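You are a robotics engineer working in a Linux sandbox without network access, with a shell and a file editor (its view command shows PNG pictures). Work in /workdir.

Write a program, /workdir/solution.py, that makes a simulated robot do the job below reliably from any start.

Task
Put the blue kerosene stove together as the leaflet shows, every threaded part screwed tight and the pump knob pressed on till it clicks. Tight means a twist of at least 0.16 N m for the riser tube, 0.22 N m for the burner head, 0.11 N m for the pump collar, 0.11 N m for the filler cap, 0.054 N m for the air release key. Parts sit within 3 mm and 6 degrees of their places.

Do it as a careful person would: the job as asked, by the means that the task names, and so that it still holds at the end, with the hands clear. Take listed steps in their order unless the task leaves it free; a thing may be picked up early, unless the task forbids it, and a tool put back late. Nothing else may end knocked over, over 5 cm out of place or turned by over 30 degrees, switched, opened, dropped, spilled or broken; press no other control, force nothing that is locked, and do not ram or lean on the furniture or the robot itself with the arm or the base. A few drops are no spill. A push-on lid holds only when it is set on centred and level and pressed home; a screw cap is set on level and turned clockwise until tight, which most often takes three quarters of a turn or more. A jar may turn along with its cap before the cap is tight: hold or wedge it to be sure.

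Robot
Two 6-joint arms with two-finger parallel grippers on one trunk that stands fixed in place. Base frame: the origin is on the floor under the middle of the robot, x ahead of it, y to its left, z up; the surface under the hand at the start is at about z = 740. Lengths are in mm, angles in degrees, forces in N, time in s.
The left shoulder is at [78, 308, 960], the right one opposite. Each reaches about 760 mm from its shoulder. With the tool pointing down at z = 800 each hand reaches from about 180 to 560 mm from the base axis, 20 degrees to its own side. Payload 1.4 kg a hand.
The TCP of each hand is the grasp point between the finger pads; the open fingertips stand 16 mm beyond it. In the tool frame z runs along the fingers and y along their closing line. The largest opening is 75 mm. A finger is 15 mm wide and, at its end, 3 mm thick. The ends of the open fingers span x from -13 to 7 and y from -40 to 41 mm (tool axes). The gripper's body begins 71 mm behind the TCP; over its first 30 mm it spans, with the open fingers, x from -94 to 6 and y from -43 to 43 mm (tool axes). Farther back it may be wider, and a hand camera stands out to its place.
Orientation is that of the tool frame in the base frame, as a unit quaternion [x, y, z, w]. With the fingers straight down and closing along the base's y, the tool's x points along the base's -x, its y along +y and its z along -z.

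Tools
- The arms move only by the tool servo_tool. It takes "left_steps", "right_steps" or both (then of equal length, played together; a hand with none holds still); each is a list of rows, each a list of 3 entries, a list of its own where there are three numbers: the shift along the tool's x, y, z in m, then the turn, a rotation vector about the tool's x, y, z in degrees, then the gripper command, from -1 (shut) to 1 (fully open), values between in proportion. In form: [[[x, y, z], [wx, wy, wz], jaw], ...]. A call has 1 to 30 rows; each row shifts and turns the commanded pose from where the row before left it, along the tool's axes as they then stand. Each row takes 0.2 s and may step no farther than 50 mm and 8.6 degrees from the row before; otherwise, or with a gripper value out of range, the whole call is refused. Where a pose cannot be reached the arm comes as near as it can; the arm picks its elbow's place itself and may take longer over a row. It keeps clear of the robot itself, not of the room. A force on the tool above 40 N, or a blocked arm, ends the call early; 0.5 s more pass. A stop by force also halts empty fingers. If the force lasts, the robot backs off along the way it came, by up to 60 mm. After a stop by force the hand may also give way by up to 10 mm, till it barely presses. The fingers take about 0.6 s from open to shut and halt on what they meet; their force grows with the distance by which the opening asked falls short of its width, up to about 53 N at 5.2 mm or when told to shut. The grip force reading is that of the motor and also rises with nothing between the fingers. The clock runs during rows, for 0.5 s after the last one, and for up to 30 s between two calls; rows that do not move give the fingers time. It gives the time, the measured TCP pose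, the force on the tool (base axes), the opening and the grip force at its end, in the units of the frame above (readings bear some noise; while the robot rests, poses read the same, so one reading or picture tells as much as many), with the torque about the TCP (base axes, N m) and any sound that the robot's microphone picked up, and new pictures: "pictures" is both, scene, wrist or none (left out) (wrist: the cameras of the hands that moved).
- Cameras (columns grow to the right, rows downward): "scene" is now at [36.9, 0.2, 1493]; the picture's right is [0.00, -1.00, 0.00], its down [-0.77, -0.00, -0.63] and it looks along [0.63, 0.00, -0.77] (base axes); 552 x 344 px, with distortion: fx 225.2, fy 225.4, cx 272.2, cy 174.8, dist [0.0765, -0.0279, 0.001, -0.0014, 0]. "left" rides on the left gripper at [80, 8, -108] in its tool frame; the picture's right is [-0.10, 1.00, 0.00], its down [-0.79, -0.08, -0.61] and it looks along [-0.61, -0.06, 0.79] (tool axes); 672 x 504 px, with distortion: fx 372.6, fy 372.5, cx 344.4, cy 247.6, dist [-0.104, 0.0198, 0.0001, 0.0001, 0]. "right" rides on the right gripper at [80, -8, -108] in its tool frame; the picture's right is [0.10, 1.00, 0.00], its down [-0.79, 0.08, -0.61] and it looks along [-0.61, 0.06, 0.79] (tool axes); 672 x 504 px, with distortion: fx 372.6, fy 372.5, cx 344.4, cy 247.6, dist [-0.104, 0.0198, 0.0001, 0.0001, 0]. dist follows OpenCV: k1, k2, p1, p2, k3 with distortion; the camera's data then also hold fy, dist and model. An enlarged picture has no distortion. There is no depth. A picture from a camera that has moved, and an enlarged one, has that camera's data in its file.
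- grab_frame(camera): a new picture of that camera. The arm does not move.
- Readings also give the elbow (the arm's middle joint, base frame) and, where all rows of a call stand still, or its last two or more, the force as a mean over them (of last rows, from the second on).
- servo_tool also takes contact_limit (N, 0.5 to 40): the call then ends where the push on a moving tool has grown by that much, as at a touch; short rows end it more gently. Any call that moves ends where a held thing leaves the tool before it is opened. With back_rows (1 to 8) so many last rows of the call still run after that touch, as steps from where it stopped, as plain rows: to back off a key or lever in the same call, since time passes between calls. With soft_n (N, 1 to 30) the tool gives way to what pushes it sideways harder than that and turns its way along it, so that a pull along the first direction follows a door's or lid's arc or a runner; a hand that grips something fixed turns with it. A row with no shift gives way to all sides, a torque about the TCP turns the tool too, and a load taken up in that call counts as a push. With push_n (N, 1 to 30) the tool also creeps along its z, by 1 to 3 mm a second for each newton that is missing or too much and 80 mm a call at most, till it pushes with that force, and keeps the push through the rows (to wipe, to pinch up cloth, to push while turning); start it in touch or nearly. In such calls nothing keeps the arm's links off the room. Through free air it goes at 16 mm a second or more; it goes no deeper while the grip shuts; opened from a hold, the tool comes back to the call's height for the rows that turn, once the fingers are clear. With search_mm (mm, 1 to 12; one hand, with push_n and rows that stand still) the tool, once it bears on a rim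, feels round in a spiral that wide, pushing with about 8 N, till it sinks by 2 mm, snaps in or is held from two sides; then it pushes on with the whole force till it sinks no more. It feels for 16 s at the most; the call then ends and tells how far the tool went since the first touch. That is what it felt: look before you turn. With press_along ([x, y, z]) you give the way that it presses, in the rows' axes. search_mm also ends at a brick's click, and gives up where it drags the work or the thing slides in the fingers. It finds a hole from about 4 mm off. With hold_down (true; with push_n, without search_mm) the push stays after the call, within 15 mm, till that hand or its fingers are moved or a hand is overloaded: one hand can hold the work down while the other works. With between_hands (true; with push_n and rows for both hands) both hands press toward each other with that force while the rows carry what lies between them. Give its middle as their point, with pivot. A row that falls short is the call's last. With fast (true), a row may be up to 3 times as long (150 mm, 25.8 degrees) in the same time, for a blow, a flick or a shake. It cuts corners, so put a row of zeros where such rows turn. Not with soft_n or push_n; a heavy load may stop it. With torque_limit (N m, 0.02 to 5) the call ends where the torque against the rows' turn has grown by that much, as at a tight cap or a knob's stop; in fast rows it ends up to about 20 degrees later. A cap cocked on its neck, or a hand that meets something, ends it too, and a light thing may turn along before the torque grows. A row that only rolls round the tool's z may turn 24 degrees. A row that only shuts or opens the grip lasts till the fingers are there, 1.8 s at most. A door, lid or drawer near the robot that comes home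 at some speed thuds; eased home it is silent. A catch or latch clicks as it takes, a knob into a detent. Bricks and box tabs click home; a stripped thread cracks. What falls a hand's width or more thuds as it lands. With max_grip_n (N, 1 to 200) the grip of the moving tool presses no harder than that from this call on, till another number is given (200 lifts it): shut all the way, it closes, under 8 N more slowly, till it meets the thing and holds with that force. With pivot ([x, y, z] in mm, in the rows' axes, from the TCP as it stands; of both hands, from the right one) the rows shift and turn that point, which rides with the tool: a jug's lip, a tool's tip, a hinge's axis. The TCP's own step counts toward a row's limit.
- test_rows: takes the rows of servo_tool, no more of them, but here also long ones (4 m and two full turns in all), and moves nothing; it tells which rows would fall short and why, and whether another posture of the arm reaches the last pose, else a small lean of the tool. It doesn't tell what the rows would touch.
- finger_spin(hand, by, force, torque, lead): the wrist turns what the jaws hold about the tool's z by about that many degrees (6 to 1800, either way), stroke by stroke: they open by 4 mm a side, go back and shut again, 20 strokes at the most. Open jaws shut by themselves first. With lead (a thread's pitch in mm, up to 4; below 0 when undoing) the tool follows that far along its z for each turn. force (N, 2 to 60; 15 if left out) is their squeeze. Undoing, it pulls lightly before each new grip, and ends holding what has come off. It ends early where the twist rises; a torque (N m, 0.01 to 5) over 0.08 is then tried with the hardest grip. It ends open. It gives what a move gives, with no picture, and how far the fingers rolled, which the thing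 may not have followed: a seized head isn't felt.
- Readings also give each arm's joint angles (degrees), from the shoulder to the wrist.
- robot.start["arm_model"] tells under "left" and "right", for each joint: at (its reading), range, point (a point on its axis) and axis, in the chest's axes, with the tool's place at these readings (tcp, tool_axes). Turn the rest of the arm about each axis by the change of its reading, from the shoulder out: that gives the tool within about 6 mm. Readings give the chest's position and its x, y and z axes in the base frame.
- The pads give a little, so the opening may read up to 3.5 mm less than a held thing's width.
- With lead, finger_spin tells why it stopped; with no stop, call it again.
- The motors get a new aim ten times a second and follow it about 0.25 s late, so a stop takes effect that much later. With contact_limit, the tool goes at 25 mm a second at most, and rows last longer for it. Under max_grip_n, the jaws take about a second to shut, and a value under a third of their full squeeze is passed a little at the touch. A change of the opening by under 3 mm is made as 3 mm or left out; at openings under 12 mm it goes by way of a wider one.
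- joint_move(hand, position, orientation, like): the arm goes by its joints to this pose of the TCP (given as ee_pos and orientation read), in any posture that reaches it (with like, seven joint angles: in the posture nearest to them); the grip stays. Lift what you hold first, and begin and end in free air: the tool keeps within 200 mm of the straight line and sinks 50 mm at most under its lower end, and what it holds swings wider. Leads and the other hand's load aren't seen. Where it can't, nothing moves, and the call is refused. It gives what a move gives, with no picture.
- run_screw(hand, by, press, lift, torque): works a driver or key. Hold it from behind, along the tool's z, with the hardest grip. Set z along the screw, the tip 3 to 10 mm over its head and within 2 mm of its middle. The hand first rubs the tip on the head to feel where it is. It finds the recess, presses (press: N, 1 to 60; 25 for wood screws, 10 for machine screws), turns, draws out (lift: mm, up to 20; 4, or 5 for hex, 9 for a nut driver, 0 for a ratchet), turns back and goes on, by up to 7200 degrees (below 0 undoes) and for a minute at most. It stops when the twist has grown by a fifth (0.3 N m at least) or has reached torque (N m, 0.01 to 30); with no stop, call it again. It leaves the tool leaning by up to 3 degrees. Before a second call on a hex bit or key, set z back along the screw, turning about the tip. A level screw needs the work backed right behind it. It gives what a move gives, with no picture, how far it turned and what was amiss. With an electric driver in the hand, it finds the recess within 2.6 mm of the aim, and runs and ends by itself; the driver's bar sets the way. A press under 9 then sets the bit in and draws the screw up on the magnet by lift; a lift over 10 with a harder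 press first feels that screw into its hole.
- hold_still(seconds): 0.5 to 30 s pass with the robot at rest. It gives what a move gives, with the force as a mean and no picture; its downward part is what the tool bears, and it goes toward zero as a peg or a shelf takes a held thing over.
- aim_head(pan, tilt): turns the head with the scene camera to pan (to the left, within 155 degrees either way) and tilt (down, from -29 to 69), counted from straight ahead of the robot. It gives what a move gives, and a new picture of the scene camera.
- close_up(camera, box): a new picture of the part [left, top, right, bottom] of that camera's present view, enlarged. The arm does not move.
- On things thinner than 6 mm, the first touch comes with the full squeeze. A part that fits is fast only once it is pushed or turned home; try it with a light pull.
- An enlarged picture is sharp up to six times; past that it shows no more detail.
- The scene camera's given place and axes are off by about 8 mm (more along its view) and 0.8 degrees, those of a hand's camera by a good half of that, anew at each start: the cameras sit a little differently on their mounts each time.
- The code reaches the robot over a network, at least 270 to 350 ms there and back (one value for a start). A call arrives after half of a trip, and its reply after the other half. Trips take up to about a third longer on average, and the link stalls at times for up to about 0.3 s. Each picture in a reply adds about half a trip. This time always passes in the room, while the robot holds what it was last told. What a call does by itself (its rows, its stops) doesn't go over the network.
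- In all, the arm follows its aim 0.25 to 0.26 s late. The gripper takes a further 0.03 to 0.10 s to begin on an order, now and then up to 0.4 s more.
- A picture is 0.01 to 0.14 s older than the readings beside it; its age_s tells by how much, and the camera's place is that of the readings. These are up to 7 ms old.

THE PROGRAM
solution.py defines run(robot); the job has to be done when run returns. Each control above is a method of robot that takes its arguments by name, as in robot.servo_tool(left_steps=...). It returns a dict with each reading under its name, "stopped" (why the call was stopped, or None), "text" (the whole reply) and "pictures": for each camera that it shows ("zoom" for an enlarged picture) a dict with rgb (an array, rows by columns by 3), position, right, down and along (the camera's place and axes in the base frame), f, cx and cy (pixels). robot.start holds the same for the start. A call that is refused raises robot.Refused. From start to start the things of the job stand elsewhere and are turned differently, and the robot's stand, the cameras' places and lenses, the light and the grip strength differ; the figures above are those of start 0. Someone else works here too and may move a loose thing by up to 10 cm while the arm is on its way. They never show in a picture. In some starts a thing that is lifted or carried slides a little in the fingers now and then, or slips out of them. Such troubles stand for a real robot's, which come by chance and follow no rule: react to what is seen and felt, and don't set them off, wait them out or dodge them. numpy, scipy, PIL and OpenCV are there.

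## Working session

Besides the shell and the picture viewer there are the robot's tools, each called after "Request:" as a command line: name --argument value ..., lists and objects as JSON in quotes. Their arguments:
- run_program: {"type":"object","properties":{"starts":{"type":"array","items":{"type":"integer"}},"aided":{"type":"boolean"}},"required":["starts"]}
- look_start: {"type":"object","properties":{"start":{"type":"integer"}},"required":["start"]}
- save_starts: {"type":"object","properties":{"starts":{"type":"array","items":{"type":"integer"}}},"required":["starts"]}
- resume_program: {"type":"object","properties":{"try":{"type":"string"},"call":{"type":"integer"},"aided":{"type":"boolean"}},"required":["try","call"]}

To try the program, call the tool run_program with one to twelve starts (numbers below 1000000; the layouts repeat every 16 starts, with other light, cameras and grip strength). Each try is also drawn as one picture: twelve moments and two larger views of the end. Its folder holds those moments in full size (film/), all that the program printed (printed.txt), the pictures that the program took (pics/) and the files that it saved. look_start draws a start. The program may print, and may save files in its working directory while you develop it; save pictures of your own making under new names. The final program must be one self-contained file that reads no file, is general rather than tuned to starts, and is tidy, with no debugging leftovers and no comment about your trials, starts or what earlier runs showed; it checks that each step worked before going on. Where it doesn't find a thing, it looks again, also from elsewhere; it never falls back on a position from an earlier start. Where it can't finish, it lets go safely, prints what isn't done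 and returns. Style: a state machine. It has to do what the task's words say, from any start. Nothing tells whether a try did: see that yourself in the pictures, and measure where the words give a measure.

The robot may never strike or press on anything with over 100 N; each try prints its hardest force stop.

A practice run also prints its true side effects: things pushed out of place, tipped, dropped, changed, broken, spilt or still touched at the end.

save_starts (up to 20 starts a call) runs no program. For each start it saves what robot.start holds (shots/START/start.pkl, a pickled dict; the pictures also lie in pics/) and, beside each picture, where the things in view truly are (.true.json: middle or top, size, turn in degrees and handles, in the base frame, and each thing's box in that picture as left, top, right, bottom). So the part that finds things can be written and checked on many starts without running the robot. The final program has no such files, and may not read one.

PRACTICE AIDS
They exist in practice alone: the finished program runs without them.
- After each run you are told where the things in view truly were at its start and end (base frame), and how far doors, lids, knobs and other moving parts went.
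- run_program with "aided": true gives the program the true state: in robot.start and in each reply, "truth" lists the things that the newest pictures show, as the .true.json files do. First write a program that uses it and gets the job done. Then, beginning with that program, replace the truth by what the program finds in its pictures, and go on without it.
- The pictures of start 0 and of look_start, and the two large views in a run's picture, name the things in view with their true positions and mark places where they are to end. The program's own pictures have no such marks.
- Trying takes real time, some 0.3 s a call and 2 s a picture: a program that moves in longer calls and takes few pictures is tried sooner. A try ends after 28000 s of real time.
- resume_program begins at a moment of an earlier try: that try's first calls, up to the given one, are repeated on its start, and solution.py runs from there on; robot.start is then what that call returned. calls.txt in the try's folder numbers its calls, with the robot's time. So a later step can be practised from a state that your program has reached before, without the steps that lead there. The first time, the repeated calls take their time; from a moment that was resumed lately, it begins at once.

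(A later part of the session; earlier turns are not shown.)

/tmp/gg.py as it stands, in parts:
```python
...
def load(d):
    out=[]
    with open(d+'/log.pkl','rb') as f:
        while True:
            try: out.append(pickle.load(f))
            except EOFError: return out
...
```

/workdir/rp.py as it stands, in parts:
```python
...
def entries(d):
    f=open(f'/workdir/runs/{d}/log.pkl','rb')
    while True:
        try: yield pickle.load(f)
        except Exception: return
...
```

```bash
cd /workdir; ls runs | tail -14; grep -h "stroke\|twist\|SETBACK\|=====\|WRECK" runs/021_start324/dev.txt | cut -c1-170 | head -90
```

```text
021_start322
021_start323
021_start324
021_start325
021_start327
021_start328
021_start329
021_start330
021_start331
021_start333
mock_start0
mock_start2
mock_start3
mock_start4
200s c80 p27 SETBACK Trouble('the fingers stand at 0.0 mm instead of 33')
205s c84 p27 ===== riser tube
332s c151 p32  stroke 75 h 5.4 tw 0.40 free 1 lag [0. 0. 0.] [.54 -1.2 5.6] .61 24.8 (T [.30 .00] 35.0 92.0 -28.0 0)
340s c152 p32  stroke 255 h 5.2 tw 0.45 free 1 lag [ 0.9  0.  -0.7] [-2.0 .02 6.4] .65 24.8 (T [.30 .00] 34.0 91.0 153.0 0)
347s c153 p32  stroke 435 h 4.7 tw 0.41 free 1 lag [ 1.8  0.  -1.1] [-2.3 -.27 5.3] .69 24.8 (T [.30 -1.00] 34.0 91.0 -28.0 0)
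354s c154 p32  stroke 615 h 4.2 tw 0.43 free 1 lag [ 2.5  0.  -1.2] [-1.9 -.14 4.4] .73 24.8 (T [.30 -1.00] 33.0 90.0 152.0 0)
362s c155 p32  stroke 795 h 3.7 tw 0.37 free 1 lag [ 3.2  0.  -1.3] [-1.8 -.11 3.9] .70 24.8 (T [.30 .00] 32.0 89.0 -28.0 0)
369s c156 p32  stroke 975 h 3.2 tw 0.45 free 1 lag [ 3.8  0.  -2. ] [-1.3 .37 4.3] .69 24.8 (T [.31 1.2] 32.0 89.0 151.0 0)
376s c157 p32  stroke 1155 h 2.7 tw 0.40 free 1 lag [ 4.   0.  -2.5] [-1.7 .16 3.6] .70 24.8 (T [-.69 1.2] 31.0 88.0 -29.0 0)
384s c158 p32  stroke 1335 h 2.2 tw 0.44 free 1 lag [ 4.   0.  -2.4] [-1.5 -.13 2.0] .76 24.8 (T [-.69 1.2] 30.0 87.0 151.0 0)
389s c160 p32  twist 0.20 at -98.0 [.23 -2.1 2.0] .39 24.5 (T [-.69 1.2] 30.0 87.0 143.0 0)
390s c161 p32  twist 0.33 at -93.2 [.01 -2.1 2.0] .22 24.5 (T [-.69 1.2] 30.0 87.0 138.0 0)
392s c162 p32  twist 0.25 at -87.9 [-.12 -2.5 2.0] .43 24.5 (T [-.69 1.2] 30.0 87.0 132.0 0)
393s c163 p32  twist 0.28 at -82.8 [-.01 -2.7 1.9] .55 24.5 (T [-.69 1.2] 30.0 87.0 127.0 0)
394s c164 p32  twist 0.26 at -77.7 [-.12 -1.5 1.8] .35 24.5 (T [-.69 1.2] 30.0 87.0 122.0 0)
395s c165 p32  twist 0.31 at -72.7 [.40 -3.4 2.0] .45 24.5 (T [-.69 1.2] 30.0 87.0 117.0 0)
399s c166 p32  stroke 1483 h 1.9 tw 0.76 free 0 lag [ 4.   0.  -2.4] [-4.7 2.1 1.2] 1.2 26.6 (T [-.70 .00] 30.0 87.0 45.0 0)
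404s c168 p32  twist 1.01 at -102.4 [.42 -2.1 2.1] .57 27.3 (T [-.69 1.2] 30.0 87.0 44.0 0)
410s c173 p34 ===== priming cup
460s c198 p39 ===== burner head
511s c223 p42  stroke 90 h 5.4 tw 0.43 free 1 lag [0. 0. 0.] [.87 .09 6.8] .75 48.6 (T [-.69 1.2] 83.0 129.0 -26.0 0)
519s c224 p42  stroke 300 h 5.2 tw 0.46 free 1 lag [ 0.3  0.  -4. ] [.35 .91 20.9] 1.2 48.3 (T [-.69 1.2] 82.0 128.0 123.0 0)
527s c225 p42  stroke 510 h 4.6 tw 0.43 free 1 lag [ 1.1  0.  -4. ] [-.29 1.3 19.3] 1.1 48.3 (T [-.69 1.2] 81.0 127.0 -88.0 0)
535s c226 p42  stroke 720 h 4.0 tw 0.38 free 1 lag [ 1.5  0.  -4. ] [.18 .81 18.4] 1.2 48.3 (T [-.69 1.2] 81.0 127.0 61.0 0)
543s c227 p42  stroke 930 h 3.4 tw 0.42 free 1 lag [ 0.9  0.  -4. ] [1.8 -.25 17.9] 1.7 48.3 (T [-.69 1.2] 80.0 126.0 -148.0 0)
551s c228 p42  stroke 1140 h 2.8 tw 0.40 free 1 lag [ 0.6  0.  -4. ] [1.6 .35 17.2] 1.5 48.3 (T [-.69 1.2] 79.0 125.0 1.0 0)
559s c229 p42  stroke 1350 h 2.2 tw 0.42 free 1 lag [ 0.4  0.  -4. ] [1.7 .51 16.3] 1.4 48.3 (T [-.69 1.2] 78.0 124.0 152.0 0)
565s c231 p42  twist 0.17 at -112.5 [-.67 .56 16.1] 1.4 48.6 (T [-.69 1.2] 78.0 124.0 148.0 0)
567s c232 p42  twist 0.22 at -107.1 [-.78 .37 16.0] 1.2 48.6 (T [-.69 1.2] 78.0 124.0 142.0 0)
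572s c234 p42 SETBACK Trouble('the fingers have lost the burner head')
598s c248 p45  stroke 116 h -0.0 tw 0.53 free 0 lag [0. 0. 0.] [4.5 .46 1.5] .97 49.7 (T [-.70 .00] 78.0 124.0 47.0 0)
614s c250 p45  twist 0.93 at -91.0 [.51 .62 4.6] .16 49.3 (T [-.70 .00] 78.0 124.0 46.0 0)
620s c255 p47 ===== inner burner cap
674s c280 p52 ===== outer burner cap
763s c319 p57 ===== filler cap
775s c325 p62 ===== filler cap
830s c341 p64 ===== filler cap
```

```bash
cd /workdir && cat rp.py | head -30; python3 rp.py 021_start324 500 575 | cut -c1-230; sed -n '/===== burner head/,/fingers have lost/p' runs/021_start324/dev.txt | cut -c1-200 | grep -v "stroke\|twist" | head -40
```

```text
import pickle,sys
def entries(d):
    f=open(f'/workdir/runs/{d}/log.pkl','rb')
    while True:
        try: yield pickle.load(f)
        except Exception: return
if __name__=='__main__':
  d,a,b=sys.argv[1],float(sys.argv[2]),float(sys.argv[3])
  for e in entries(d):
    if not e[0].startswith('note') and a<=e[2].get('time_s',-1)<=b:
        s='right' if 'right_steps' in e[1] or e[1].get('hand')=='right' else 'left'
        st=e[1].get(s+'_steps',[])
        print(e[2]['time_s'],e[0],{k:v for k,v in e[1].items() if 'steps' not in k and k not in('position','orientation','like')},''.join('S' if r[2]==-1 else 'o' for r in st),round(sum(r[1][2] for r in st),1),'roll',e[2].get(s+'_joint angles',[0])[-1],'w',e[2].get(s+'_grip_width'),e[2].get(s+'_grip_force'),'F',e[2].get(s+'_wrist_force'),e[2].get('heard') or '',(e[2].get('stopped') or '')[:70])
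501.0 servo_tool {} SSSSS -0.0 roll 4.6 w 48.6 53.0 F [-0.8, -3.3, 3.0]  
502.8 servo_tool {} SSSSS 0.0 roll 4.6 w 48.6 53.0 F [-1.5, -1.6, 2.7]  
504.6 servo_tool {} SSSSS -0.0 roll 4.7 w 48.6 52.9 F [-4.2, -5.1, 0.3]  
506.4 servo_tool {} SSSSS -0.0 roll 4.7 w 48.6 53.2 F [-3.7, -4.0, 1.7]  
508.4 servo_tool {'fast': False} SSSSSS -0.5 roll 4.4 w 48.6 52.6 F [-4.2, -5.5, 1.1]  
510.7 servo_tool {'fast': True, 'max_grip_n': 15} SSSSSSS 91.1 roll 88.4 w 48.6 16.9 F [5.3, 6.7, -4.7]  
518.6 servo_tool {'fast': True, 'max_grip_n': 15} SoooooooooooooSSSSSSSSSSSSSS -0.3 roll 88.2 w 48.3 12.4 F [4.8, 4.7, 1.5]  
526.6 servo_tool {'fast': True, 'max_grip_n': 15} SoooooooooooooSSSSSSSSSSSSSS -0.2 roll 88.4 w 48.3 13.4 F [4.6, 6.4, 0.9]  
535.0 servo_tool {'fast': True, 'max_grip_n': 15} SoooooooooooooSSSSSSSSSSSSSS -0.2 roll 88.7 w 48.3 13.9 F [4.6, 6.0, 1.1]  
543.0 servo_tool {'fast': True, 'max_grip_n': 15} SoooooooooooooSSSSSSSSSSSSSS -0.2 roll 88.4 w 48.3 14.4 F [4.8, 4.7, 0.6]  
551.2 servo_tool {'fast': True, 'max_grip_n': 15} SoooooooooooooSSSSSSSSSSSSSS -0.2 roll 88.5 w 48.3 14.7 F [5.2, 5.8, -0.8]  
559.2 servo_tool {'fast': True, 'max_grip_n': 15} SoooooooooooooSSSSSSSSSSSSSS -0.2 roll 88.4 w 48.3 14.3 F [6.1, 5.5, -1.0]  
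564.0 servo_tool {'fast': True, 'max_grip_n': 200} SoooooooooooooS -211.1 roll -107.3 w 48.6 52.9 F [2.3, 2.4, -0.6]  
565.4 servo_tool {} SSS 8.2 roll -101.2 w 48.6 52.5 F [-4.9, -9.1, 2.3]  
566.6 servo_tool {} SS 5.7 roll -95.7 w 48.6 52.3 F [-5.1, -8.0, 1.7]  
570.5 servo_tool {'fast': True, 'max_grip_n': 15} SSSSSSSSSSSS 196.9 roll 88.7 w 43.8 11.9 F [-0.1, 0.4, 0.3]  stopped in row 12 (right hand): the held thing left the tool; the comm
571.5 joint_move {'hand': 'right'}  0 roll 88.7 w 43.8 12.5 F [-0.1, 3.8, 1.1]  
572.5 servo_tool {'max_grip_n': 200} o 0.0 roll -2.0 w 22.0 0.1 F [-0.4, -0.6, -1.5]  
574.1 servo_tool {} Soo 0.2 roll 88.7 w 65.8 0.0 F [1.0, 2.5, -0.8]  
460s c198 p39 ===== burner head
467s c200 p40 refresh ((p knob .81 7) (er cap .98 7) (er cap .98 8) (r head .97 5))
467s c200 p40 sight burner head 6.0 [.04 .91 .74 -.03 -.18 -.02] 1.0 82
467s c200 p40 before right burner head 0 5.3 [5.0 .18 .00 .00 .00 .00]
477s c206 p40 place_at ([-2.4 .11 -.81] [2.4 -.82 2.3] [-2.9 -.26 -1.3] [-2.1 -.31 -1.6] [2.7 -.94 1.5])
478s c207 p40 shut 48.6 [2.9 -.32 1.6] (T [415.7 134.0] -1.0 47.0 2.0 1)
480s c208 p40 STATE insert
480s c208 p40 tip 6 0 [-.59 -.80 .00] [51.1 43.1 70.1 61.7 -.44 5.0] (-120 90)
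486s c211 p42 in hand [1.4 -.94 -3.5 1.3 .17 .01] 1.0 222
486s c211 p42 sight tank 5 [.30 .41 -.45 -.15 .17 -.03] .91 577
486s c211 p42 measured [-3.8 -4.6 32.0] 6.1 48.6 (T [6.2 -4.9] 106.0 160.0 64.0 7)
486s c211 p42 try 0
492s c213 p42   wrist [-.14 .42] 7.5
494s c214 p42   wrist [-.01 .41] 7.6
496s c215 p42   wrist [-.12 .32] 7.6
498s c216 p42   wrist [-.12 -.02] 8.0
499s c217 p42  landed [-2.6 -2.6 9.3] 6.5 48.6 (T [4.3 -1.9] 83.0 136.0 64.0 7)
501s c218 p42   shove 1.0 .30 -.31 -.08 (T [4.3 -1.9] 83.0 136.0 64.0 7)
503s c219 p42   shove 2.0 .69 -.16 -.07 (T [4.3 -1.9] 83.0 136.0 64.0 7)
505s c220 p42   shove 3.1 5.4 -.06 -.32 (T [1.3 .17] 83.0 136.0 63.0 6)
506s c221 p42   shove 4.5 5.8 .34 -.20 (T [1.3 .17] 83.0 135.0 63.0 6)
508s c222 p42  lower 3 2.5 [-1.0 .42 5.4] .30 48.6 (T [-.69 1.2] 83.0 129.0 64.0 0)
508s c222 p42  VERDICT burner head True truly True
508s c222 p42 STATE screw
570s c233 p42 REPLY servo_tool {'stopped': 'stopped in row 12 (right hand): the held thing left the tool; the commanded pose is now the measured one', 'stopped in row 12 (right hand)': 'the held thing
572s c234 p42 SETBACK Trouble('the fingers have lost the burner head')
```

```bash
cd /workdir && cat src/d_chain.py; cat devlog.py
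```

```text
from c_search import *


# ---------------------------------------------------------------------------
# Kinematics. Joints: swivel, shoulder, elbow, wrist pitch, wrist yaw, roll
# ---------------------------------------------------------------------------

SHOULDER, UPPER_ARM, FOREARM, WRIST, HAND = vec(20, 0, 0), vec(0, 0, 264), vec(245, 0, 60), 74.0, vec(44, 0, 166.3)
# Near its full stretch the arm strays from its readings, so the elbow is kept well bent.
LOWEST, HIGHEST = vec(-140, -80, 44, -84, -84, -114), vec(140, 112, 168, 84, 84, 114)


def link_frames(base, joints):
    """The frames at the six joints and the tool's frame."""
    swivel, shoulder, elbow, pitch, yaw, roll = joints
    frames = [flat_pose(base, swivel)]
    for offset, rotation in ((SHOULDER, turn([0, shoulder, 0])), (UPPER_ARM, turn([0, elbow - 90, 0])),
                             (FOREARM, turn([0, pitch - 90, 0])), (-UP * WRIST, turn([yaw, 0, 0])),
                             (0 * UP, TOOL_DOWN @ turn([0, 0, roll])), (HAND, None)):
        frames.append(frames[-1] @ pose(offset, rotation))
    return frames


def tool_at(base, joints):
    return link_frames(base, joints)[-1]


def joints_for(base, tool, stretch=False):
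    """The joints that give this tool pose, or None where it lies beyond the stretched arm."""
    wrist = apply(tool, -HAND) - base
    swivel = heading(wrist)
    axes = turn([0, 0, -swivel]) @ tool[:3, :3] @ TOOL_DOWN
    tilt = math.atan2(axes[0, 2], axes[2, 2])
    yaw = -math.degrees(math.asin(np.clip(axes[1, 2], -1, 1)))
    roll = -math.degrees(math.atan2(axes[1, 0], axes[1, 1]))
    out, up = math.hypot(*wrist[:2]) + WRIST * math.sin(tilt) - SHOULDER[0], wrist[2] + WRIST * math.cos(tilt)
    upper, fore = norm(UPPER_ARM), norm(FOREARM)
    cosine = (out * out + up * up - upper ** 2 - fore ** 2) / (2 * upper * fore)
    if abs(cosine) > 1 and not stretch:
        return None
    bend = math.acos(np.clip(cosine, -1, 1))
    shoulder = math.degrees(math.atan2(out, up) - math.atan2(fore * math.sin(bend), upper + fore * math.cos(bend)))
    elbow = math.degrees(bend + math.atan2(FOREARM[2], FOREARM[0]))
    return vec(swivel, shoulder, elbow, math.degrees(tilt) + 180 - shoulder - elbow, yaw, roll)


def joint_slack(joints):
    """How many degrees the joints stand inside their working ranges."""
    return -90.0 if joints is None else float(np.minimum(joints - LOWEST, HIGHEST - joints).min())


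def joint_twists(base, joints, point):
    """Per joint, the motion of a point on the tool (mm per radian) and the joint's axis."""
    frames = link_frames(base, joints)
    axes = np.array([frame[:3, column] for frame, column in zip(frames, (2, 1, 1, 1, 0, 2))])
    return np.cross(axes, point - np.array([frame[:3, 3] for frame in frames[:6]])), axes
import pickle, os, cv2, time
import re
KNOWN=re.compile(r'(text|time_s|(left|right)(_ee_pos|_orientation|_wrist_|_grip_|_joint angles|_elbow|_mean force| joints allow)|chest |head pan|truth|arm_model|pictures|real|taken|stops so far|[0-9.]+ times;)')
class Cut(BaseException): pass
class Log:
    say=None; limit=1200
    """wraps robot; appends (name,args,reply without rgb) to log.pkl; own copies of the pictures in p/"""
    def __init__(s,robot):
        s._r=robot; s.start=robot.start; s.Refused=robot.Refused; s._f=open('log.pkl','ab'); s._n=0; s.calls=0; s.last=dict(robot.start)
        os.makedirs('p',exist_ok=True); s._rec('start',{},robot.start)
    def _rec(s,name,k,r):
        d={a:b for a,b in r.items() if a!='pictures'}; d['pictures']={}
        for c,p in (r.get('pictures') or {}).items():
            s._n+=1; p['n']=s._n
            p['file']=os.path.abspath(f'p/{s._n:03d}_{k.get("camera",c)[0]}{"z" if c=="zoom" else ""}.png')
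            cv2.imwrite(p['file'],p['rgb'][:,:,::-1],[cv2.IMWRITE_PNG_COMPRESSION,1])
            d['pictures'][c]={a:b for a,b in p.items() if a!='rgb'}
        d['call']=s.calls
        pickle.dump((name,k,d),s._f); s._f.flush()
    def note(s,tag,**k):
        pickle.dump(('note:'+tag,k,{'call':s.calls}),s._f); s._f.flush()
    def __getattr__(s,name):
        f=getattr(s._r,name)
        def g(**k):
            s.calls+=1
            if s.last.get('time_s',0)>s.limit or s.calls>1500: raise Cut()
            t=time.time(); r=f(**k); r['real']=time.time()-t; s._rec(name,k,r); s.last.update({a:b for a,b in r.items() if a in('time_s','truth')})
            odd={a:b for a,b in r.items() if not KNOWN.match(a) and b is not None}
            if odd and s.say: s.say('REPLY',name,odd)
            return r
        return g
def rundir(run):
    import glob
    return glob.glob(f'/workdir/runs/{int(run):03d}_*')[0]
def load(run):
    import glob, json
    d=rundir(run); out=[]
    with open(d+'/log.pkl','rb') as f:
        while True:
            try: e=pickle.load(f)
            except EOFError: break
            for c,p in e[2].get('pictures',{}).items():
                if 'file' not in p:
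                    for j in glob.glob(f'{d}/pics/*_{c}.json'):
                        m=json.load(open(j))
                        if m['position']==list(p['position']) and m['cx']==p['cx'] and m['cy']==p['cy']: p['file']=j[:-4]+'png'
            out.append(e)
    return out
def rgb(p):
    if 'rgb' not in p: p['rgb']=cv2.imread(p['file'])[:,:,::-1].copy()
    return p
```

```bash
cd /workdir && python3 - <<'E'
from rp import *
import numpy as np
from scipy.spatial.transform import Rotation as R
for d,a,b in (('021_start324',505,567),('021_start324',325,392)):
  for e in entries(d):
    if not e[0].startswith('note') and a<=e[2].get('time_s',-1)<=b:
        r=e[2]; print(r['time_s'],r['right_ee_pos'],r['right_joint angles'],r['right_grip_width'],r['right_wrist_force'], [k for k in r if 'reach' in k or 'allow' in k])
E
```

```text
506.4 [328.0, 38.8, 863.8] [51.0, 42.4, 0.0, 72.1, 58.3, 89.4, 4.7] 48.6 [-3.7, -4.0, 1.7] ["right joints allow a turn about the tool's z of"]
508.4 [329.1, 39.7, 861.2] [50.9, 51.8, 0.0, 56.9, 71.6, 89.2, 4.4] 48.6 [-4.2, -5.5, 1.1] ["right joints allow a turn about the tool's z of"]
510.7 [329.4, 41.9, 861.1] [46.2, 38.5, 0.0, 80.1, 59.9, 90.7, 88.4] 48.6 [5.3, 6.7, -4.7] ["right joints allow a turn about the tool's z of"]
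518.6 [328.0, 42.5, 875.7] [46.1, 37.0, 0.0, 79.3, 61.6, 90.0, 88.2] 48.3 [4.8, 4.7, 1.5] ["right joints allow a turn about the tool's z of"]
526.6 [327.6, 43.1, 873.3] [46.3, 37.3, 0.0, 79.4, 61.3, 90.2, 88.4] 48.3 [4.6, 6.4, 0.9] ["right joints allow a turn about the tool's z of"]
535.0 [328.4, 42.2, 872.7] [46.2, 37.1, 0.0, 79.9, 60.9, 90.4, 88.7] 48.3 [4.6, 6.0, 1.1] ["right joints allow a turn about the tool's z of"]
543.0 [329.8, 40.9, 872.2] [46.1, 36.7, 0.0, 80.5, 60.2, 90.8, 88.4] 48.3 [4.8, 4.7, 0.6] ["right joints allow a turn about the tool's z of"]
551.2 [328.5, 42.2, 871.4] [46.2, 37.2, 0.0, 80.0, 60.6, 90.5, 88.5] 48.3 [5.2, 5.8, -0.8] ["right joints allow a turn about the tool's z of"]
559.2 [328.8, 42.3, 870.3] [46.2, 37.3, 0.0, 79.9, 60.7, 90.5, 88.4] 48.3 [6.1, 5.5, -1.0] ["right joints allow a turn about the tool's z of"]
564.0 [331.9, 41.9, 873.4] [57.3, 35.6, 0.0, 82.2, 61.4, 90.7, -107.3] 48.6 [2.3, 2.4, -0.6] ["right joints allow a turn about the tool's z of"]
565.4 [331.2, 41.8, 872.0] [57.5, 37.3, 0.0, 79.8, 63.0, 90.7, -101.2] 48.6 [-4.9, -9.1, 2.3] ["right joints allow a turn about the tool's z of"]
566.6 [331.1, 41.6, 872.0] [57.6, 38.5, 0.0, 77.8, 64.1, 90.7, -95.7] 48.6 [-5.1, -8.0, 1.7] ["right joints allow a turn about the tool's z of"]
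326.6 [330.9, 40.2, 809.4] [51.0, 45.9, 0.0, 78.9, 47.3, 90.4, 5.8] 24.5 [-5.1, -5.0, 1.4] ["right joints allow a turn about the tool's z of"]
328.4 [331.0, 40.7, 809.4] [51.0, 45.9, 0.0, 78.8, 47.2, 90.3, 5.8] 24.5 [-5.8, -5.8, 3.1] ["right joints allow a turn about the tool's z of"]
330.4 [331.0, 42.4, 806.3] [51.4, 53.9, 0.0, 65.5, 59.6, 90.8, 5.6] 24.5 [-6.6, -8.3, 2.5] ["right joints allow a turn about the tool's z of"]
332.5 [332.5, 40.2, 806.1] [46.3, 47.5, 0.0, 77.5, 55.9, 91.5, 74.6] 24.8 [5.2, 5.3, -0.9] ["right joints allow a turn about the tool's z of"]
339.8 [328.2, 42.4, 807.2] [46.8, 47.3, 0.0, 77.6, 56.1, 91.1, 74.3] 24.8 [3.9, 4.4, -0.9] ["right joints allow a turn about the tool's z of"]
347.2 [328.4, 42.3, 806.0] [46.7, 47.2, 0.0, 78.0, 55.6, 91.0, 74.5] 24.8 [3.7, 4.3, 0.5] ["right joints allow a turn about the tool's z of"]
354.5 [328.9, 41.9, 804.4] [46.6, 47.6, 0.0, 77.8, 55.6, 91.1, 74.4] 24.8 [6.1, 7.7, 0.1] ["right joints allow a turn about the tool's z of"]
361.8 [329.2, 41.9, 803.8] [46.7, 47.5, 0.0, 78.0, 55.4, 91.1, 74.7] 24.8 [5.7, 8.1, -0.8] ["right joints allow a turn about the tool's z of"]
368.9 [329.3, 41.9, 804.3] [46.6, 47.6, 0.0, 77.7, 55.7, 91.1, 74.3] 24.8 [4.4, 5.7, 1.2] ["right joints allow a turn about the tool's z of"]
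376.3 [329.2, 42.2, 803.5] [46.7, 47.6, 0.0, 77.9, 55.5, 91.1, 74.6] 24.8 [3.7, 5.2, -0.1] ["right joints allow a turn about the tool's z of"]
383.7 [329.5, 41.8, 801.9] [46.6, 47.8, 0.0, 78.0, 55.2, 90.9, 74.4] 24.8 [4.2, 3.9, -0.8] ["right joints allow a turn about the tool's z of"]
387.8 [329.3, 43.5, 803.4] [57.2, 43.6, 0.0, 85.1, 50.8, 88.9, -92.3] 24.5 [3.4, 4.7, -0.5] ["right joints allow a turn about the tool's z of"]
389.2 [330.3, 41.3, 803.0] [57.1, 44.7, 0.0, 83.4, 51.8, 89.2, -86.6] 24.5 [-5.4, -9.6, 0.4] ["right joints allow a turn about the tool's z of"]
390.4 [329.9, 41.4, 803.1] [57.2, 45.2, 0.0, 82.4, 52.0, 89.4, -81.7] 24.5 [-2.9, -7.0, -0.4] ["right joints allow a turn about the tool's z of"]
391.6 [330.2, 41.0, 803.1] [57.1, 46.2, 0.0, 80.7, 52.9, 89.5, -76.5] 24.5 [-4.8, -8.6, -0.1] ["right joints allow a turn about the tool's z of"]
```

```bash
cd /workdir && for s in 323 331 325 333 327 329 321; do echo "## $s"; sed -n '/===== pump collar/,/STATE screw/p' runs/021_start$s/dev.txt | grep "landed\|shove\|lower\|VERDICT\|measured\|SETBACK" | sed 's/^[0-9]*s c[0-9]* p[0-9]* *//' | cut -c1-110 | head -24; done
```

```text
## 323
SETBACK Trouble('the pump collar is not where it was')
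measured [-2.8 .36 65.7] 6.6 30.4 (T [165.2 24.3] 175.0 194.0 85.0 6)
landed [-3.0 -2.0 37.5] 5.9 30.4 (T [167.4 26.2] 146.0 166.0 85.0 6)
shove 1.0 1.9 .00 -.12 (T [166.4 27.2] 146.0 166.0 85.0 6)
shove 2.0 7.4 -.37 .08 (T [164.8 32.3] 146.0 167.0 85.0 8)
shove 3.1 10.5 -.32 .10 (T [162.9 34.5] 146.0 167.0 85.0 8)
shove 4.5 13.8 -.74 -3.8 (T [162.1 37.5] 141.0 163.0 85.0 8)
landed [-4.0 -.56 37.4] 5.9 30.4 (T [166.3 25.2] 146.0 166.0 85.0 6)
shove 1.0 2.7 .07 -.07 (T [165.4 27.3] 146.0 166.0 85.0 7)
shove 2.0 10.6 -.09 -.01 (T [161.9 34.6] 145.0 167.0 85.0 8)
landed [-2.6 -1.6 37.7] 5.5 30.2 (T [168.4 27.1] 147.0 166.0 85.0 6)
shove 1.0 .52 -.47 -.16 (T [168.4 27.1] 147.0 166.0 85.0 6)
shove 2.0 7.0 -1.0 -.09 (T [164.9 33.3] 146.0 167.0 85.0 7)
shove 3.1 10.8 -1.1 -.02 (T [164.1 36.4] 146.0 167.0 85.0 8)
measured [1.6 -1.3 66.0] 6.3 30.2 (T [166.6 29.2] 175.0 195.0 85.0 6)
landed [-3.0 -1.5 33.0] 5.6 30.2 (T [166.3 25.2] 143.0 162.0 85.0 6)
shove 1.0 5.3 -.11 -1.1 (T [163.6 29.4] 141.0 161.0 85.0 7)
shove 2.0 12.0 -.54 -1.7 (T [161.0 35.6] 140.0 161.0 85.0 8)
landed [-4.6 -3.1 36.2] 5.8 30.2 (T [167.2 24.2] 146.0 166.0 85.0 6)
shove 1.0 2.2 -.29 .00 (T [167.3 25.2] 146.0 166.0 85.0 6)
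shove 2.0 9.7 -.54 .13 (T [163.8 32.4] 146.0 167.0 85.0 8)
shove 3.1 11.5 -.58 .21 (T [162.9 33.5] 146.0 167.0 85.0 8)
landed [-4.2 -1.5 36.4] 6.1 30.2 (T [166.2 24.2] 146.0 166.0 85.0 6)
shove 1.0 1.5 -.13 -.20 (T [165.3 25.3] 146.0 166.0 85.0 6)
## 331
measured [-1.0 -.98 73.0] 7.0 30.3 (T [166.3 26.6] 182.0 202.0 -4.0 7)
landed [-2.8 -1.1 36.5] 6.2 30.3 (T [166.3 25.6] 146.0 166.0 -4.0 6)
shove 1.0 1.2 -.09 .11 (T [166.3 26.6] 146.0 166.0 -4.0 6)
shove 2.0 2.8 -.03 .14 (T [165.3 27.6] 146.0 166.0 -4.0 7)
shove 3.1 13.4 -.05 -2.4 (T [160.6 36.8] 143.0 164.0 -3.0 9)
landed [-3.4 -.16 36.5] 5.9 30.3 (T [166.3 25.6] 146.0 166.0 -4.0 6)
shove 1.0 .93 -.16 .07 (T [166.3 25.6] 146.0 166.0 -4.0 6)
shove 2.0 9.4 -.40 .04 (T [162.5 33.7] 146.0 167.0 -4.0 8)
shove 3.1 13.7 -.38 -3.0 (T [160.6 36.8] 142.0 164.0 -4.0 9)
landed [-2.0 -1.7 36.5] 6.2 30.3 (T [168.3 27.5] 146.0 166.0 -4.0 6)
shove 1.0 .42 -.39 -.10 (T [168.3 27.5] 146.0 166.0 -4.0 7)
shove 2.0 9.7 -.74 .25 (T [163.6 35.7] 146.0 167.0 -4.0 8)
shove 3.1 10.1 -.71 .23 (T [163.6 35.7] 146.0 167.0 -4.0 9)
shove 4.5 11.1 -.95 .48 (T [163.6 35.7] 146.0 167.0 -4.0 9)
measured [-.47 -2.3 66.1] 6.0 30.3 (T [168.3 27.5] 175.0 195.0 -4.0 6)
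landed [-1.8 -.76 33.5] 5.6 30.3 (T [165.3 27.6] 143.0 163.0 -4.0 5)
shove 1.0 3.9 .29 -1.6 (T [163.4 29.7] 141.0 161.0 -4.0 6)
shove 2.0 10.7 .21 -2.1 (T [160.6 35.8] 140.0 161.0 -4.0 8)
landed [-3.3 -1.7 36.7] 5.9 30.3 (T [167.3 25.6] 146.0 166.0 -4.0 6)
shove 1.0 2.3 -1.4 -.09 (T [167.3 27.6] 146.0 166.0 -4.0 6)
shove 2.0 9.7 -1.6 .00 (T [163.5 33.7] 146.0 167.0 -4.0 8)
shove 3.1 14.1 -1.8 -3.1 (T [161.7 37.8] 142.0 164.0 -4.0 8)
landed [-4.0 -1.2 36.7] 6.0 30.3 (T [166.2 24.6] 146.0 166.0 -4.0 6)
shove 1.0 1.5 -.31 -.25 (T [165.3 25.6] 146.0 166.0 -4.0 6)
## 325
measured [-2.4 .96 65.1] 6.3 30.7 (T [164.3 26.7] 175.0 193.0 39.0 6)
landed [-3.5 -.68 36.9] 5.8 30.7 (T [166.3 26.6] 147.0 165.0 38.0 6)
shove 1.0 1.7 -.40 .06 (T [166.3 27.6] 147.0 166.0 38.0 6)
shove 2.0 9.8 -.68 .34 (T [162.6 34.7] 146.0 166.0 38.0 8)
shove 3.1 14.0 -.82 -2.8 (T [160.7 38.8] 143.0 163.0 38.0 8)
landed [-2.0 -.24 35.5] 5.8 30.7 (T [166.4 28.6] 145.0 164.0 38.0 6)
shove 1.0 4.5 -.27 -4.2 (T [164.5 31.7] 141.0 159.0 38.0 6)
lower 27 2.5 [-1.9 -.34 23.0] .63 30.7 (T [165.4 29.6] 134.0 149.0 38.0 1)
VERDICT pump collar True truly False
lower 23 0 [.53 .40 22.0] .20 30.7 (T [165.4 29.6] 133.0 148.0 38.0 0)
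measured [-.98 -.50 21.7] .25 30.7 (T [165.4 29.6] 133.0 148.0 38.0 0)
landed [-3.2 -1.7 9.6] 5.1 30.7 (T [167.3 26.6] 120.0 138.0 38.0 5)
shove 1.0 .43 -.08 -.14 (T [167.3 26.6] 120.0 138.0 38.0 5)
shove 2.0 .94 -.07 -.08 (T [167.3 26.6] 120.0 138.0 38.0 5)
shove 3.1 4.6 -.32 -.21 (T [165.4 29.6] 120.0 138.0 37.0 6)
shove 4.5 5.0 -.44 -.30 (T [165.4 29.6] 119.0 138.0 37.0 6)
lower 5 2.5 [-.16 .01 2.9] .32 30.7 (T [165.4 28.6] 114.0 129.0 37.0 0)
VERDICT pump collar True truly True
## 333
measured [1.1 .55 68.3] 6.3 30.6 (T [165.9 28.9] 178.0 198.0 -11.0 6)
landed [-2.8 -1.7 36.1] 5.8 30.4 (T [166.8 25.9] 146.0 166.0 -12.0 6)
shove 1.0 3.1 .68 -.11 (T [164.9 28.0] 146.0 166.0 -12.0 7)
shove 2.0 9.9 .28 -.00 (T [162.2 34.1] 145.0 167.0 -12.0 8)
shove 3.1 13.9 .39 -2.8 (T [160.4 37.2] 142.0 164.0 -12.0 9)
landed [-3.7 -.33 35.9] 6.2 30.4 (T [165.7 24.9] 146.0 166.0 -12.0 6)
shove 1.0 4.4 -.01 -.07 (T [164.0 29.0] 146.0 166.0 -12.0 7)
shove 2.0 9.6 .03 .08 (T [161.2 33.2] 145.0 167.0 -12.0 9)
shove 3.1 13.9 -.08 -4.0 (T [159.4 37.3] 141.0 163.0 -12.0 9)
landed [-2.7 -2.1 36.2] 5.3 30.4 (T [167.8 25.8] 147.0 166.0 -12.0 6)
shove 1.0 1.1 -.01 .01 (T [166.8 26.9] 146.0 166.0 -12.0 6)
shove 2.0 9.7 .10 .03 (T [163.2 34.1] 146.0 167.0 -12.0 8)
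shove 3.1 10.2 -.09 -.01 (T [163.3 35.1] 146.0 167.0 -12.0 8)
shove 4.5 14.0 -.04 -2.9 (T [161.4 38.2] 142.0 164.0 -12.0 8)
measured [.48 -.74 64.8] 5.9 30.4 (T [166.9 27.9] 174.0 194.0 -12.0 6)
landed [-2.3 -.66 35.8] 5.3 30.4 (T [165.8 25.9] 146.0 166.0 -12.0 6)
shove 1.0 8.3 -.17 -2.7 (T [162.2 33.1] 143.0 164.0 -12.0 7)
lower 27 2.5 [-1.1 .53 19.8] .67 30.4 (T [164.9 29.0] 131.0 146.0 -12.0 0)
VERDICT pump collar True truly False
lower 23 0 [-1.6 -1.0 21.3] .24 30.4 (T [165.8 26.9] 133.0 148.0 -12.0 0)
measured [-2.6 -.58 21.6] .19 30.4 (T [165.8 26.9] 132.0 148.0 -12.0 0)
landed [-2.9 -1.3 9.4] 5.9 30.4 (T [165.8 25.9] 119.0 139.0 -12.0 6)
shove 1.0 2.9 -.24 -2.5 (T [164.9 28.0] 117.0 137.0 -12.0 7)
lower 5 2.5 [-.67 .05 2.7] .41 30.4 (T [164.9 29.0] 114.0 129.0 -13.0 0)
## 327
measured [.09 -1.1 68.2] 7.3 30.4 (T [167.0 29.6] 178.0 198.0 -20.0 7)
landed [-3.4 -2.1 34.6] 5.3 30.4 (T [168.8 26.9] 147.0 166.0 -20.0 5)
shove 1.0 .57 -.08 .01 (T [167.5 27.6] 147.0 166.0 -20.0 5)
shove 2.0 4.4 .00 .19 (T [164.8 30.0] 147.0 166.0 -20.0 6)
shove 3.1 15.1 .34 -.77 (T [157.7 37.4] 145.0 166.0 -19.0 8)
landed [-4.5 -.47 34.6] 5.5 30.4 (T [167.1 25.4] 147.0 166.0 -19.0 6)
shove 1.0 .85 .01 .02 (T [166.8 26.4] 147.0 166.0 -19.0 6)
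shove 2.0 8.7 -.22 .34 (T [161.4 31.2] 146.0 167.0 -19.0 8)
shove 3.1 11.7 -.56 .20 (T [159.7 33.8] 146.0 167.0 -19.0 8)
landed [-3.7 -2.5 34.5] 5.2 30.4 (T [169.5 28.1] 147.0 166.0 -19.0 6)
shove 1.0 1.1 -.23 .10 (T [168.5 27.9] 147.0 166.0 -19.0 6)
shove 2.0 8.3 -.71 .31 (T [164.0 32.9] 146.0 167.0 -19.0 7)
shove 3.1 10.6 -.86 .50 (T [162.6 34.6] 146.0 167.0 -19.0 8)
measured [1.5 -1.3 67.6] 6.7 30.4 (T [166.5 31.5] 178.0 197.0 -19.0 6)
landed [-2.4 -.75 35.1] 5.5 30.4 (T [165.3 28.1] 147.0 166.0 -19.0 5)
shove 1.0 .99 -.51 .00 (T [165.3 28.1] 147.0 166.0 -19.0 5)
shove 2.0 9.5 -.55 -.07 (T [159.4 34.8] 146.0 166.0 -19.0 7)
shove 3.1 12.8 -.56 -3.4 (T [157.9 36.4] 142.0 163.0 -19.0 8)
landed [-4.2 -1.9 35.4] 5.8 30.4 (T [167.8 26.7] 147.0 166.0 -19.0 6)
shove 1.0 .85 -.12 -.12 (T [167.5 27.6] 147.0 166.0 -19.0 6)
shove 2.0 8.5 -.49 -.19 (T [162.8 33.6] 146.0 166.0 -19.0 7)
shove 3.1 14.7 -.75 -3.2 (T [158.6 37.7] 143.0 163.0 -18.0 8)
landed [-4.8 -2.0 35.2] 5.7 30.4 (T [168.0 25.7] 147.0 166.0 -19.0 6)
shove 1.0 .81 -.04 -.05 (T [167.8 26.7] 147.0 166.0 -19.0 6)
## 329
measured [-1.8 -1.0 61.9] 6.1 31.4 (T [167.3 26.6] 172.0 191.0 1.0 5)
landed [-2.2 -1.3 36.5] 5.7 31.4 (T [168.3 25.5] 147.0 166.0 1.0 5)
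shove 1.0 .05 .34 -.20 (T [168.3 26.5] 147.0 166.0 1.0 5)
shove 2.0 1.5 .33 -.18 (T [167.3 27.6] 147.0 166.0 1.0 5)
shove 3.1 8.1 .18 -.05 (T [164.5 32.7] 146.0 166.0 1.0 7)
shove 4.5 8.9 .21 -.08 (T [164.5 33.7] 146.0 166.0 1.0 7)
lower 27 2.5 [-2.8 -2.0 36.0] .43 31.4 (T [168.3 25.5] 149.0 164.0 1.0 1)
VERDICT pump collar False truly False
landed [-3.8 -1.2 36.1] 5.8 31.4 (T [168.2 24.5] 147.0 166.0 1.0 5)
shove 1.0 .18 -.04 .13 (T [168.2 24.5] 147.0 166.0 1.0 5)
shove 2.0 8.2 -.10 .32 (T [164.5 31.7] 146.0 167.0 1.0 7)
shove 3.1 9.4 .06 .23 (T [163.5 32.7] 146.0 167.0 1.0 7)
shove 4.5 12.1 .19 .09 (T [162.6 34.7] 146.0 167.0 1.0 8)
landed [-2.9 -1.9 36.4] 5.7 31.4 (T [169.3 26.5] 147.0 166.0 1.0 6)
shove 1.0 .91 -.23 -.16 (T [169.3 26.5] 147.0 166.0 1.0 6)
shove 2.0 6.5 -.26 -.08 (T [166.5 31.6] 146.0 166.0 1.0 7)
shove 3.1 10.2 -.25 -.04 (T [164.6 34.7] 146.0 167.0 1.0 8)
shove 4.5 11.2 -.25 -.04 (T [164.6 34.7] 146.0 167.0 1.0 8)
measured [1.7 -1.3 65.6] 3.7 31.4 (T [167.4 29.6] 176.0 195.0 1.0 6)
landed [-1.6 -.88 36.2] 5.8 31.4 (T [167.3 25.6] 146.0 166.0 .00 8)
shove 1.0 .13 .02 .09 (T [166.3 25.6] 146.0 167.0 .00 8)
shove 2.0 10.9 -.01 -.78 (T [161.6 35.8] 144.0 167.0 1.0 10)
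landed [-3.3 -3.0 36.2] 5.9 31.4 (T [169.2 23.5] 145.0 166.0 .00 8)
shove 1.0 .82 .17 -.07 (T [168.2 24.5] 145.0 167.0 .00 8)
## 321
```

```bash
cd /workdir && cat tp.py | head -50; python3 - <<'E'
import json,glob,numpy as np
for n in range(16):
    fs=glob.glob(f'/workdir/shots/{n}/**/*scene*.true.json',recursive=True)
    if not fs: print(n,'none'); continue
    T=json.load(open(fs[0])); T=T if isinstance(T,list) else T.get('things',T)
    out=[]
    for t in T:
        c=t.get('centre') or t.get('middle') or t.get('top')
        r=min(np.hypot(c[0]-60,c[1]-s*300) for s in(1,-1))
        if r>590: out.append(f"{t['name']}({c[0]:.0f},{c[1]:.0f}) r{r:.0f}")
    print(n,out)
E
```

```text
import sys; sys.path[:0]=['/workdir','/workdir/src']
from i_plans import *
import pickle,json,glob,time
KINDS={k.name:k for k in list(globals().values()) if isinstance(k,Kind)}
class R: pass
def world(n):
    r=R(); r.start=pickle.load(open(f'/workdir/shots/{n}/start.pkl','rb'))
    tr={}
    for f in glob.glob(f'/workdir/shots/{n}/pics/*.true.json'):
        for t in json.load(open(f))['things']: tr[t['name']]=t
    b=Bench(r); L=Hand(r,'left',b); Rr=Hand(r,'right',b)
    t=tr['stove tank']; b.tank=Tank(b.belief,standing([*(vec(*t['centre'])-68.3*toward(t['yaw']))[:2],t['yaw']]))
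    t=tr['stove leg rack']; b.rack=Thing(RACK,flat_pose(vec(*t['centre'][:2],740)-12.4*toward(t['yaw']+90),t['yaw']))
    b.legs=[Thing(LEG,l,b.rack) for l in RACK_LEGS]; b.parts[PLUNGER]=Thing(PLUNGER,RACK_PLUNGER,b.rack)
    for k in LOOSE_KINDS:
        if k.name in tr: t=tr[k.name]; b.parts[k]=Thing(k,flat_pose((*t['centre'][:2],740),t['yaw']))
    return b,L,Rr
if __name__=='__main__':
  for n in range(16):
    b,L,Rr=world(n); t=time.time(); p=haul_plan(b,L,Rr)
    if not p: print(n,'NONE',b.tank.place,b.rack.place); continue
    h,way=p; e=h.at(1)
    print(n,len(b.parts),b.tank.place[:2],e[:2,3],round(yaw_of(e)),h.bow,round(h.gap_to(b.rack)),[p.kind.name[-6:] for p in way],[(round(yaw_of(g@pose(rotation=TOOL_DOWN))),round(180-lean_of(g))) for g in h.grips.values()],round(time.time()-t,1))
0 ['pump knob(679,-345) r621']
1 ['stove tank(636,47) r629']
2 ['outer burner cap(659,-222) r604', 'pot ring(645,404) r594']
3 ['pot ring(665,354) r607']
4 ['outer burner cap(671,-269) r612', 'pot ring(657,271) r598']
5 ['pot ring(666,331) r607']
6 ['pot ring(656,441) r612', 'pump knob(677,-227) r621']
7 ['stove tank(653,39) r648', 'pump knob(657,-357) r600']
8 ['inner burner cap(647,-211) r594', 'pump knob(658,-344) r600']
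9 ['pump knob(688,-223) r633', 'filler cap(618,496) r591']
10 ['stove tank(645,35) r642']
11 ['stove tank(641,53) r631', 'pot ring(655,406) r604']
12 ['stove tank(609,54) r602', 'pot ring(650,347) r592', 'pump knob(661,-190) r611']
13 ['pump knob(733,-267) r674']
14 ['stove tank(609,47) r604']
15 ['stove tank(607,-55) r599', 'pump knob(794,-307) r734']
```

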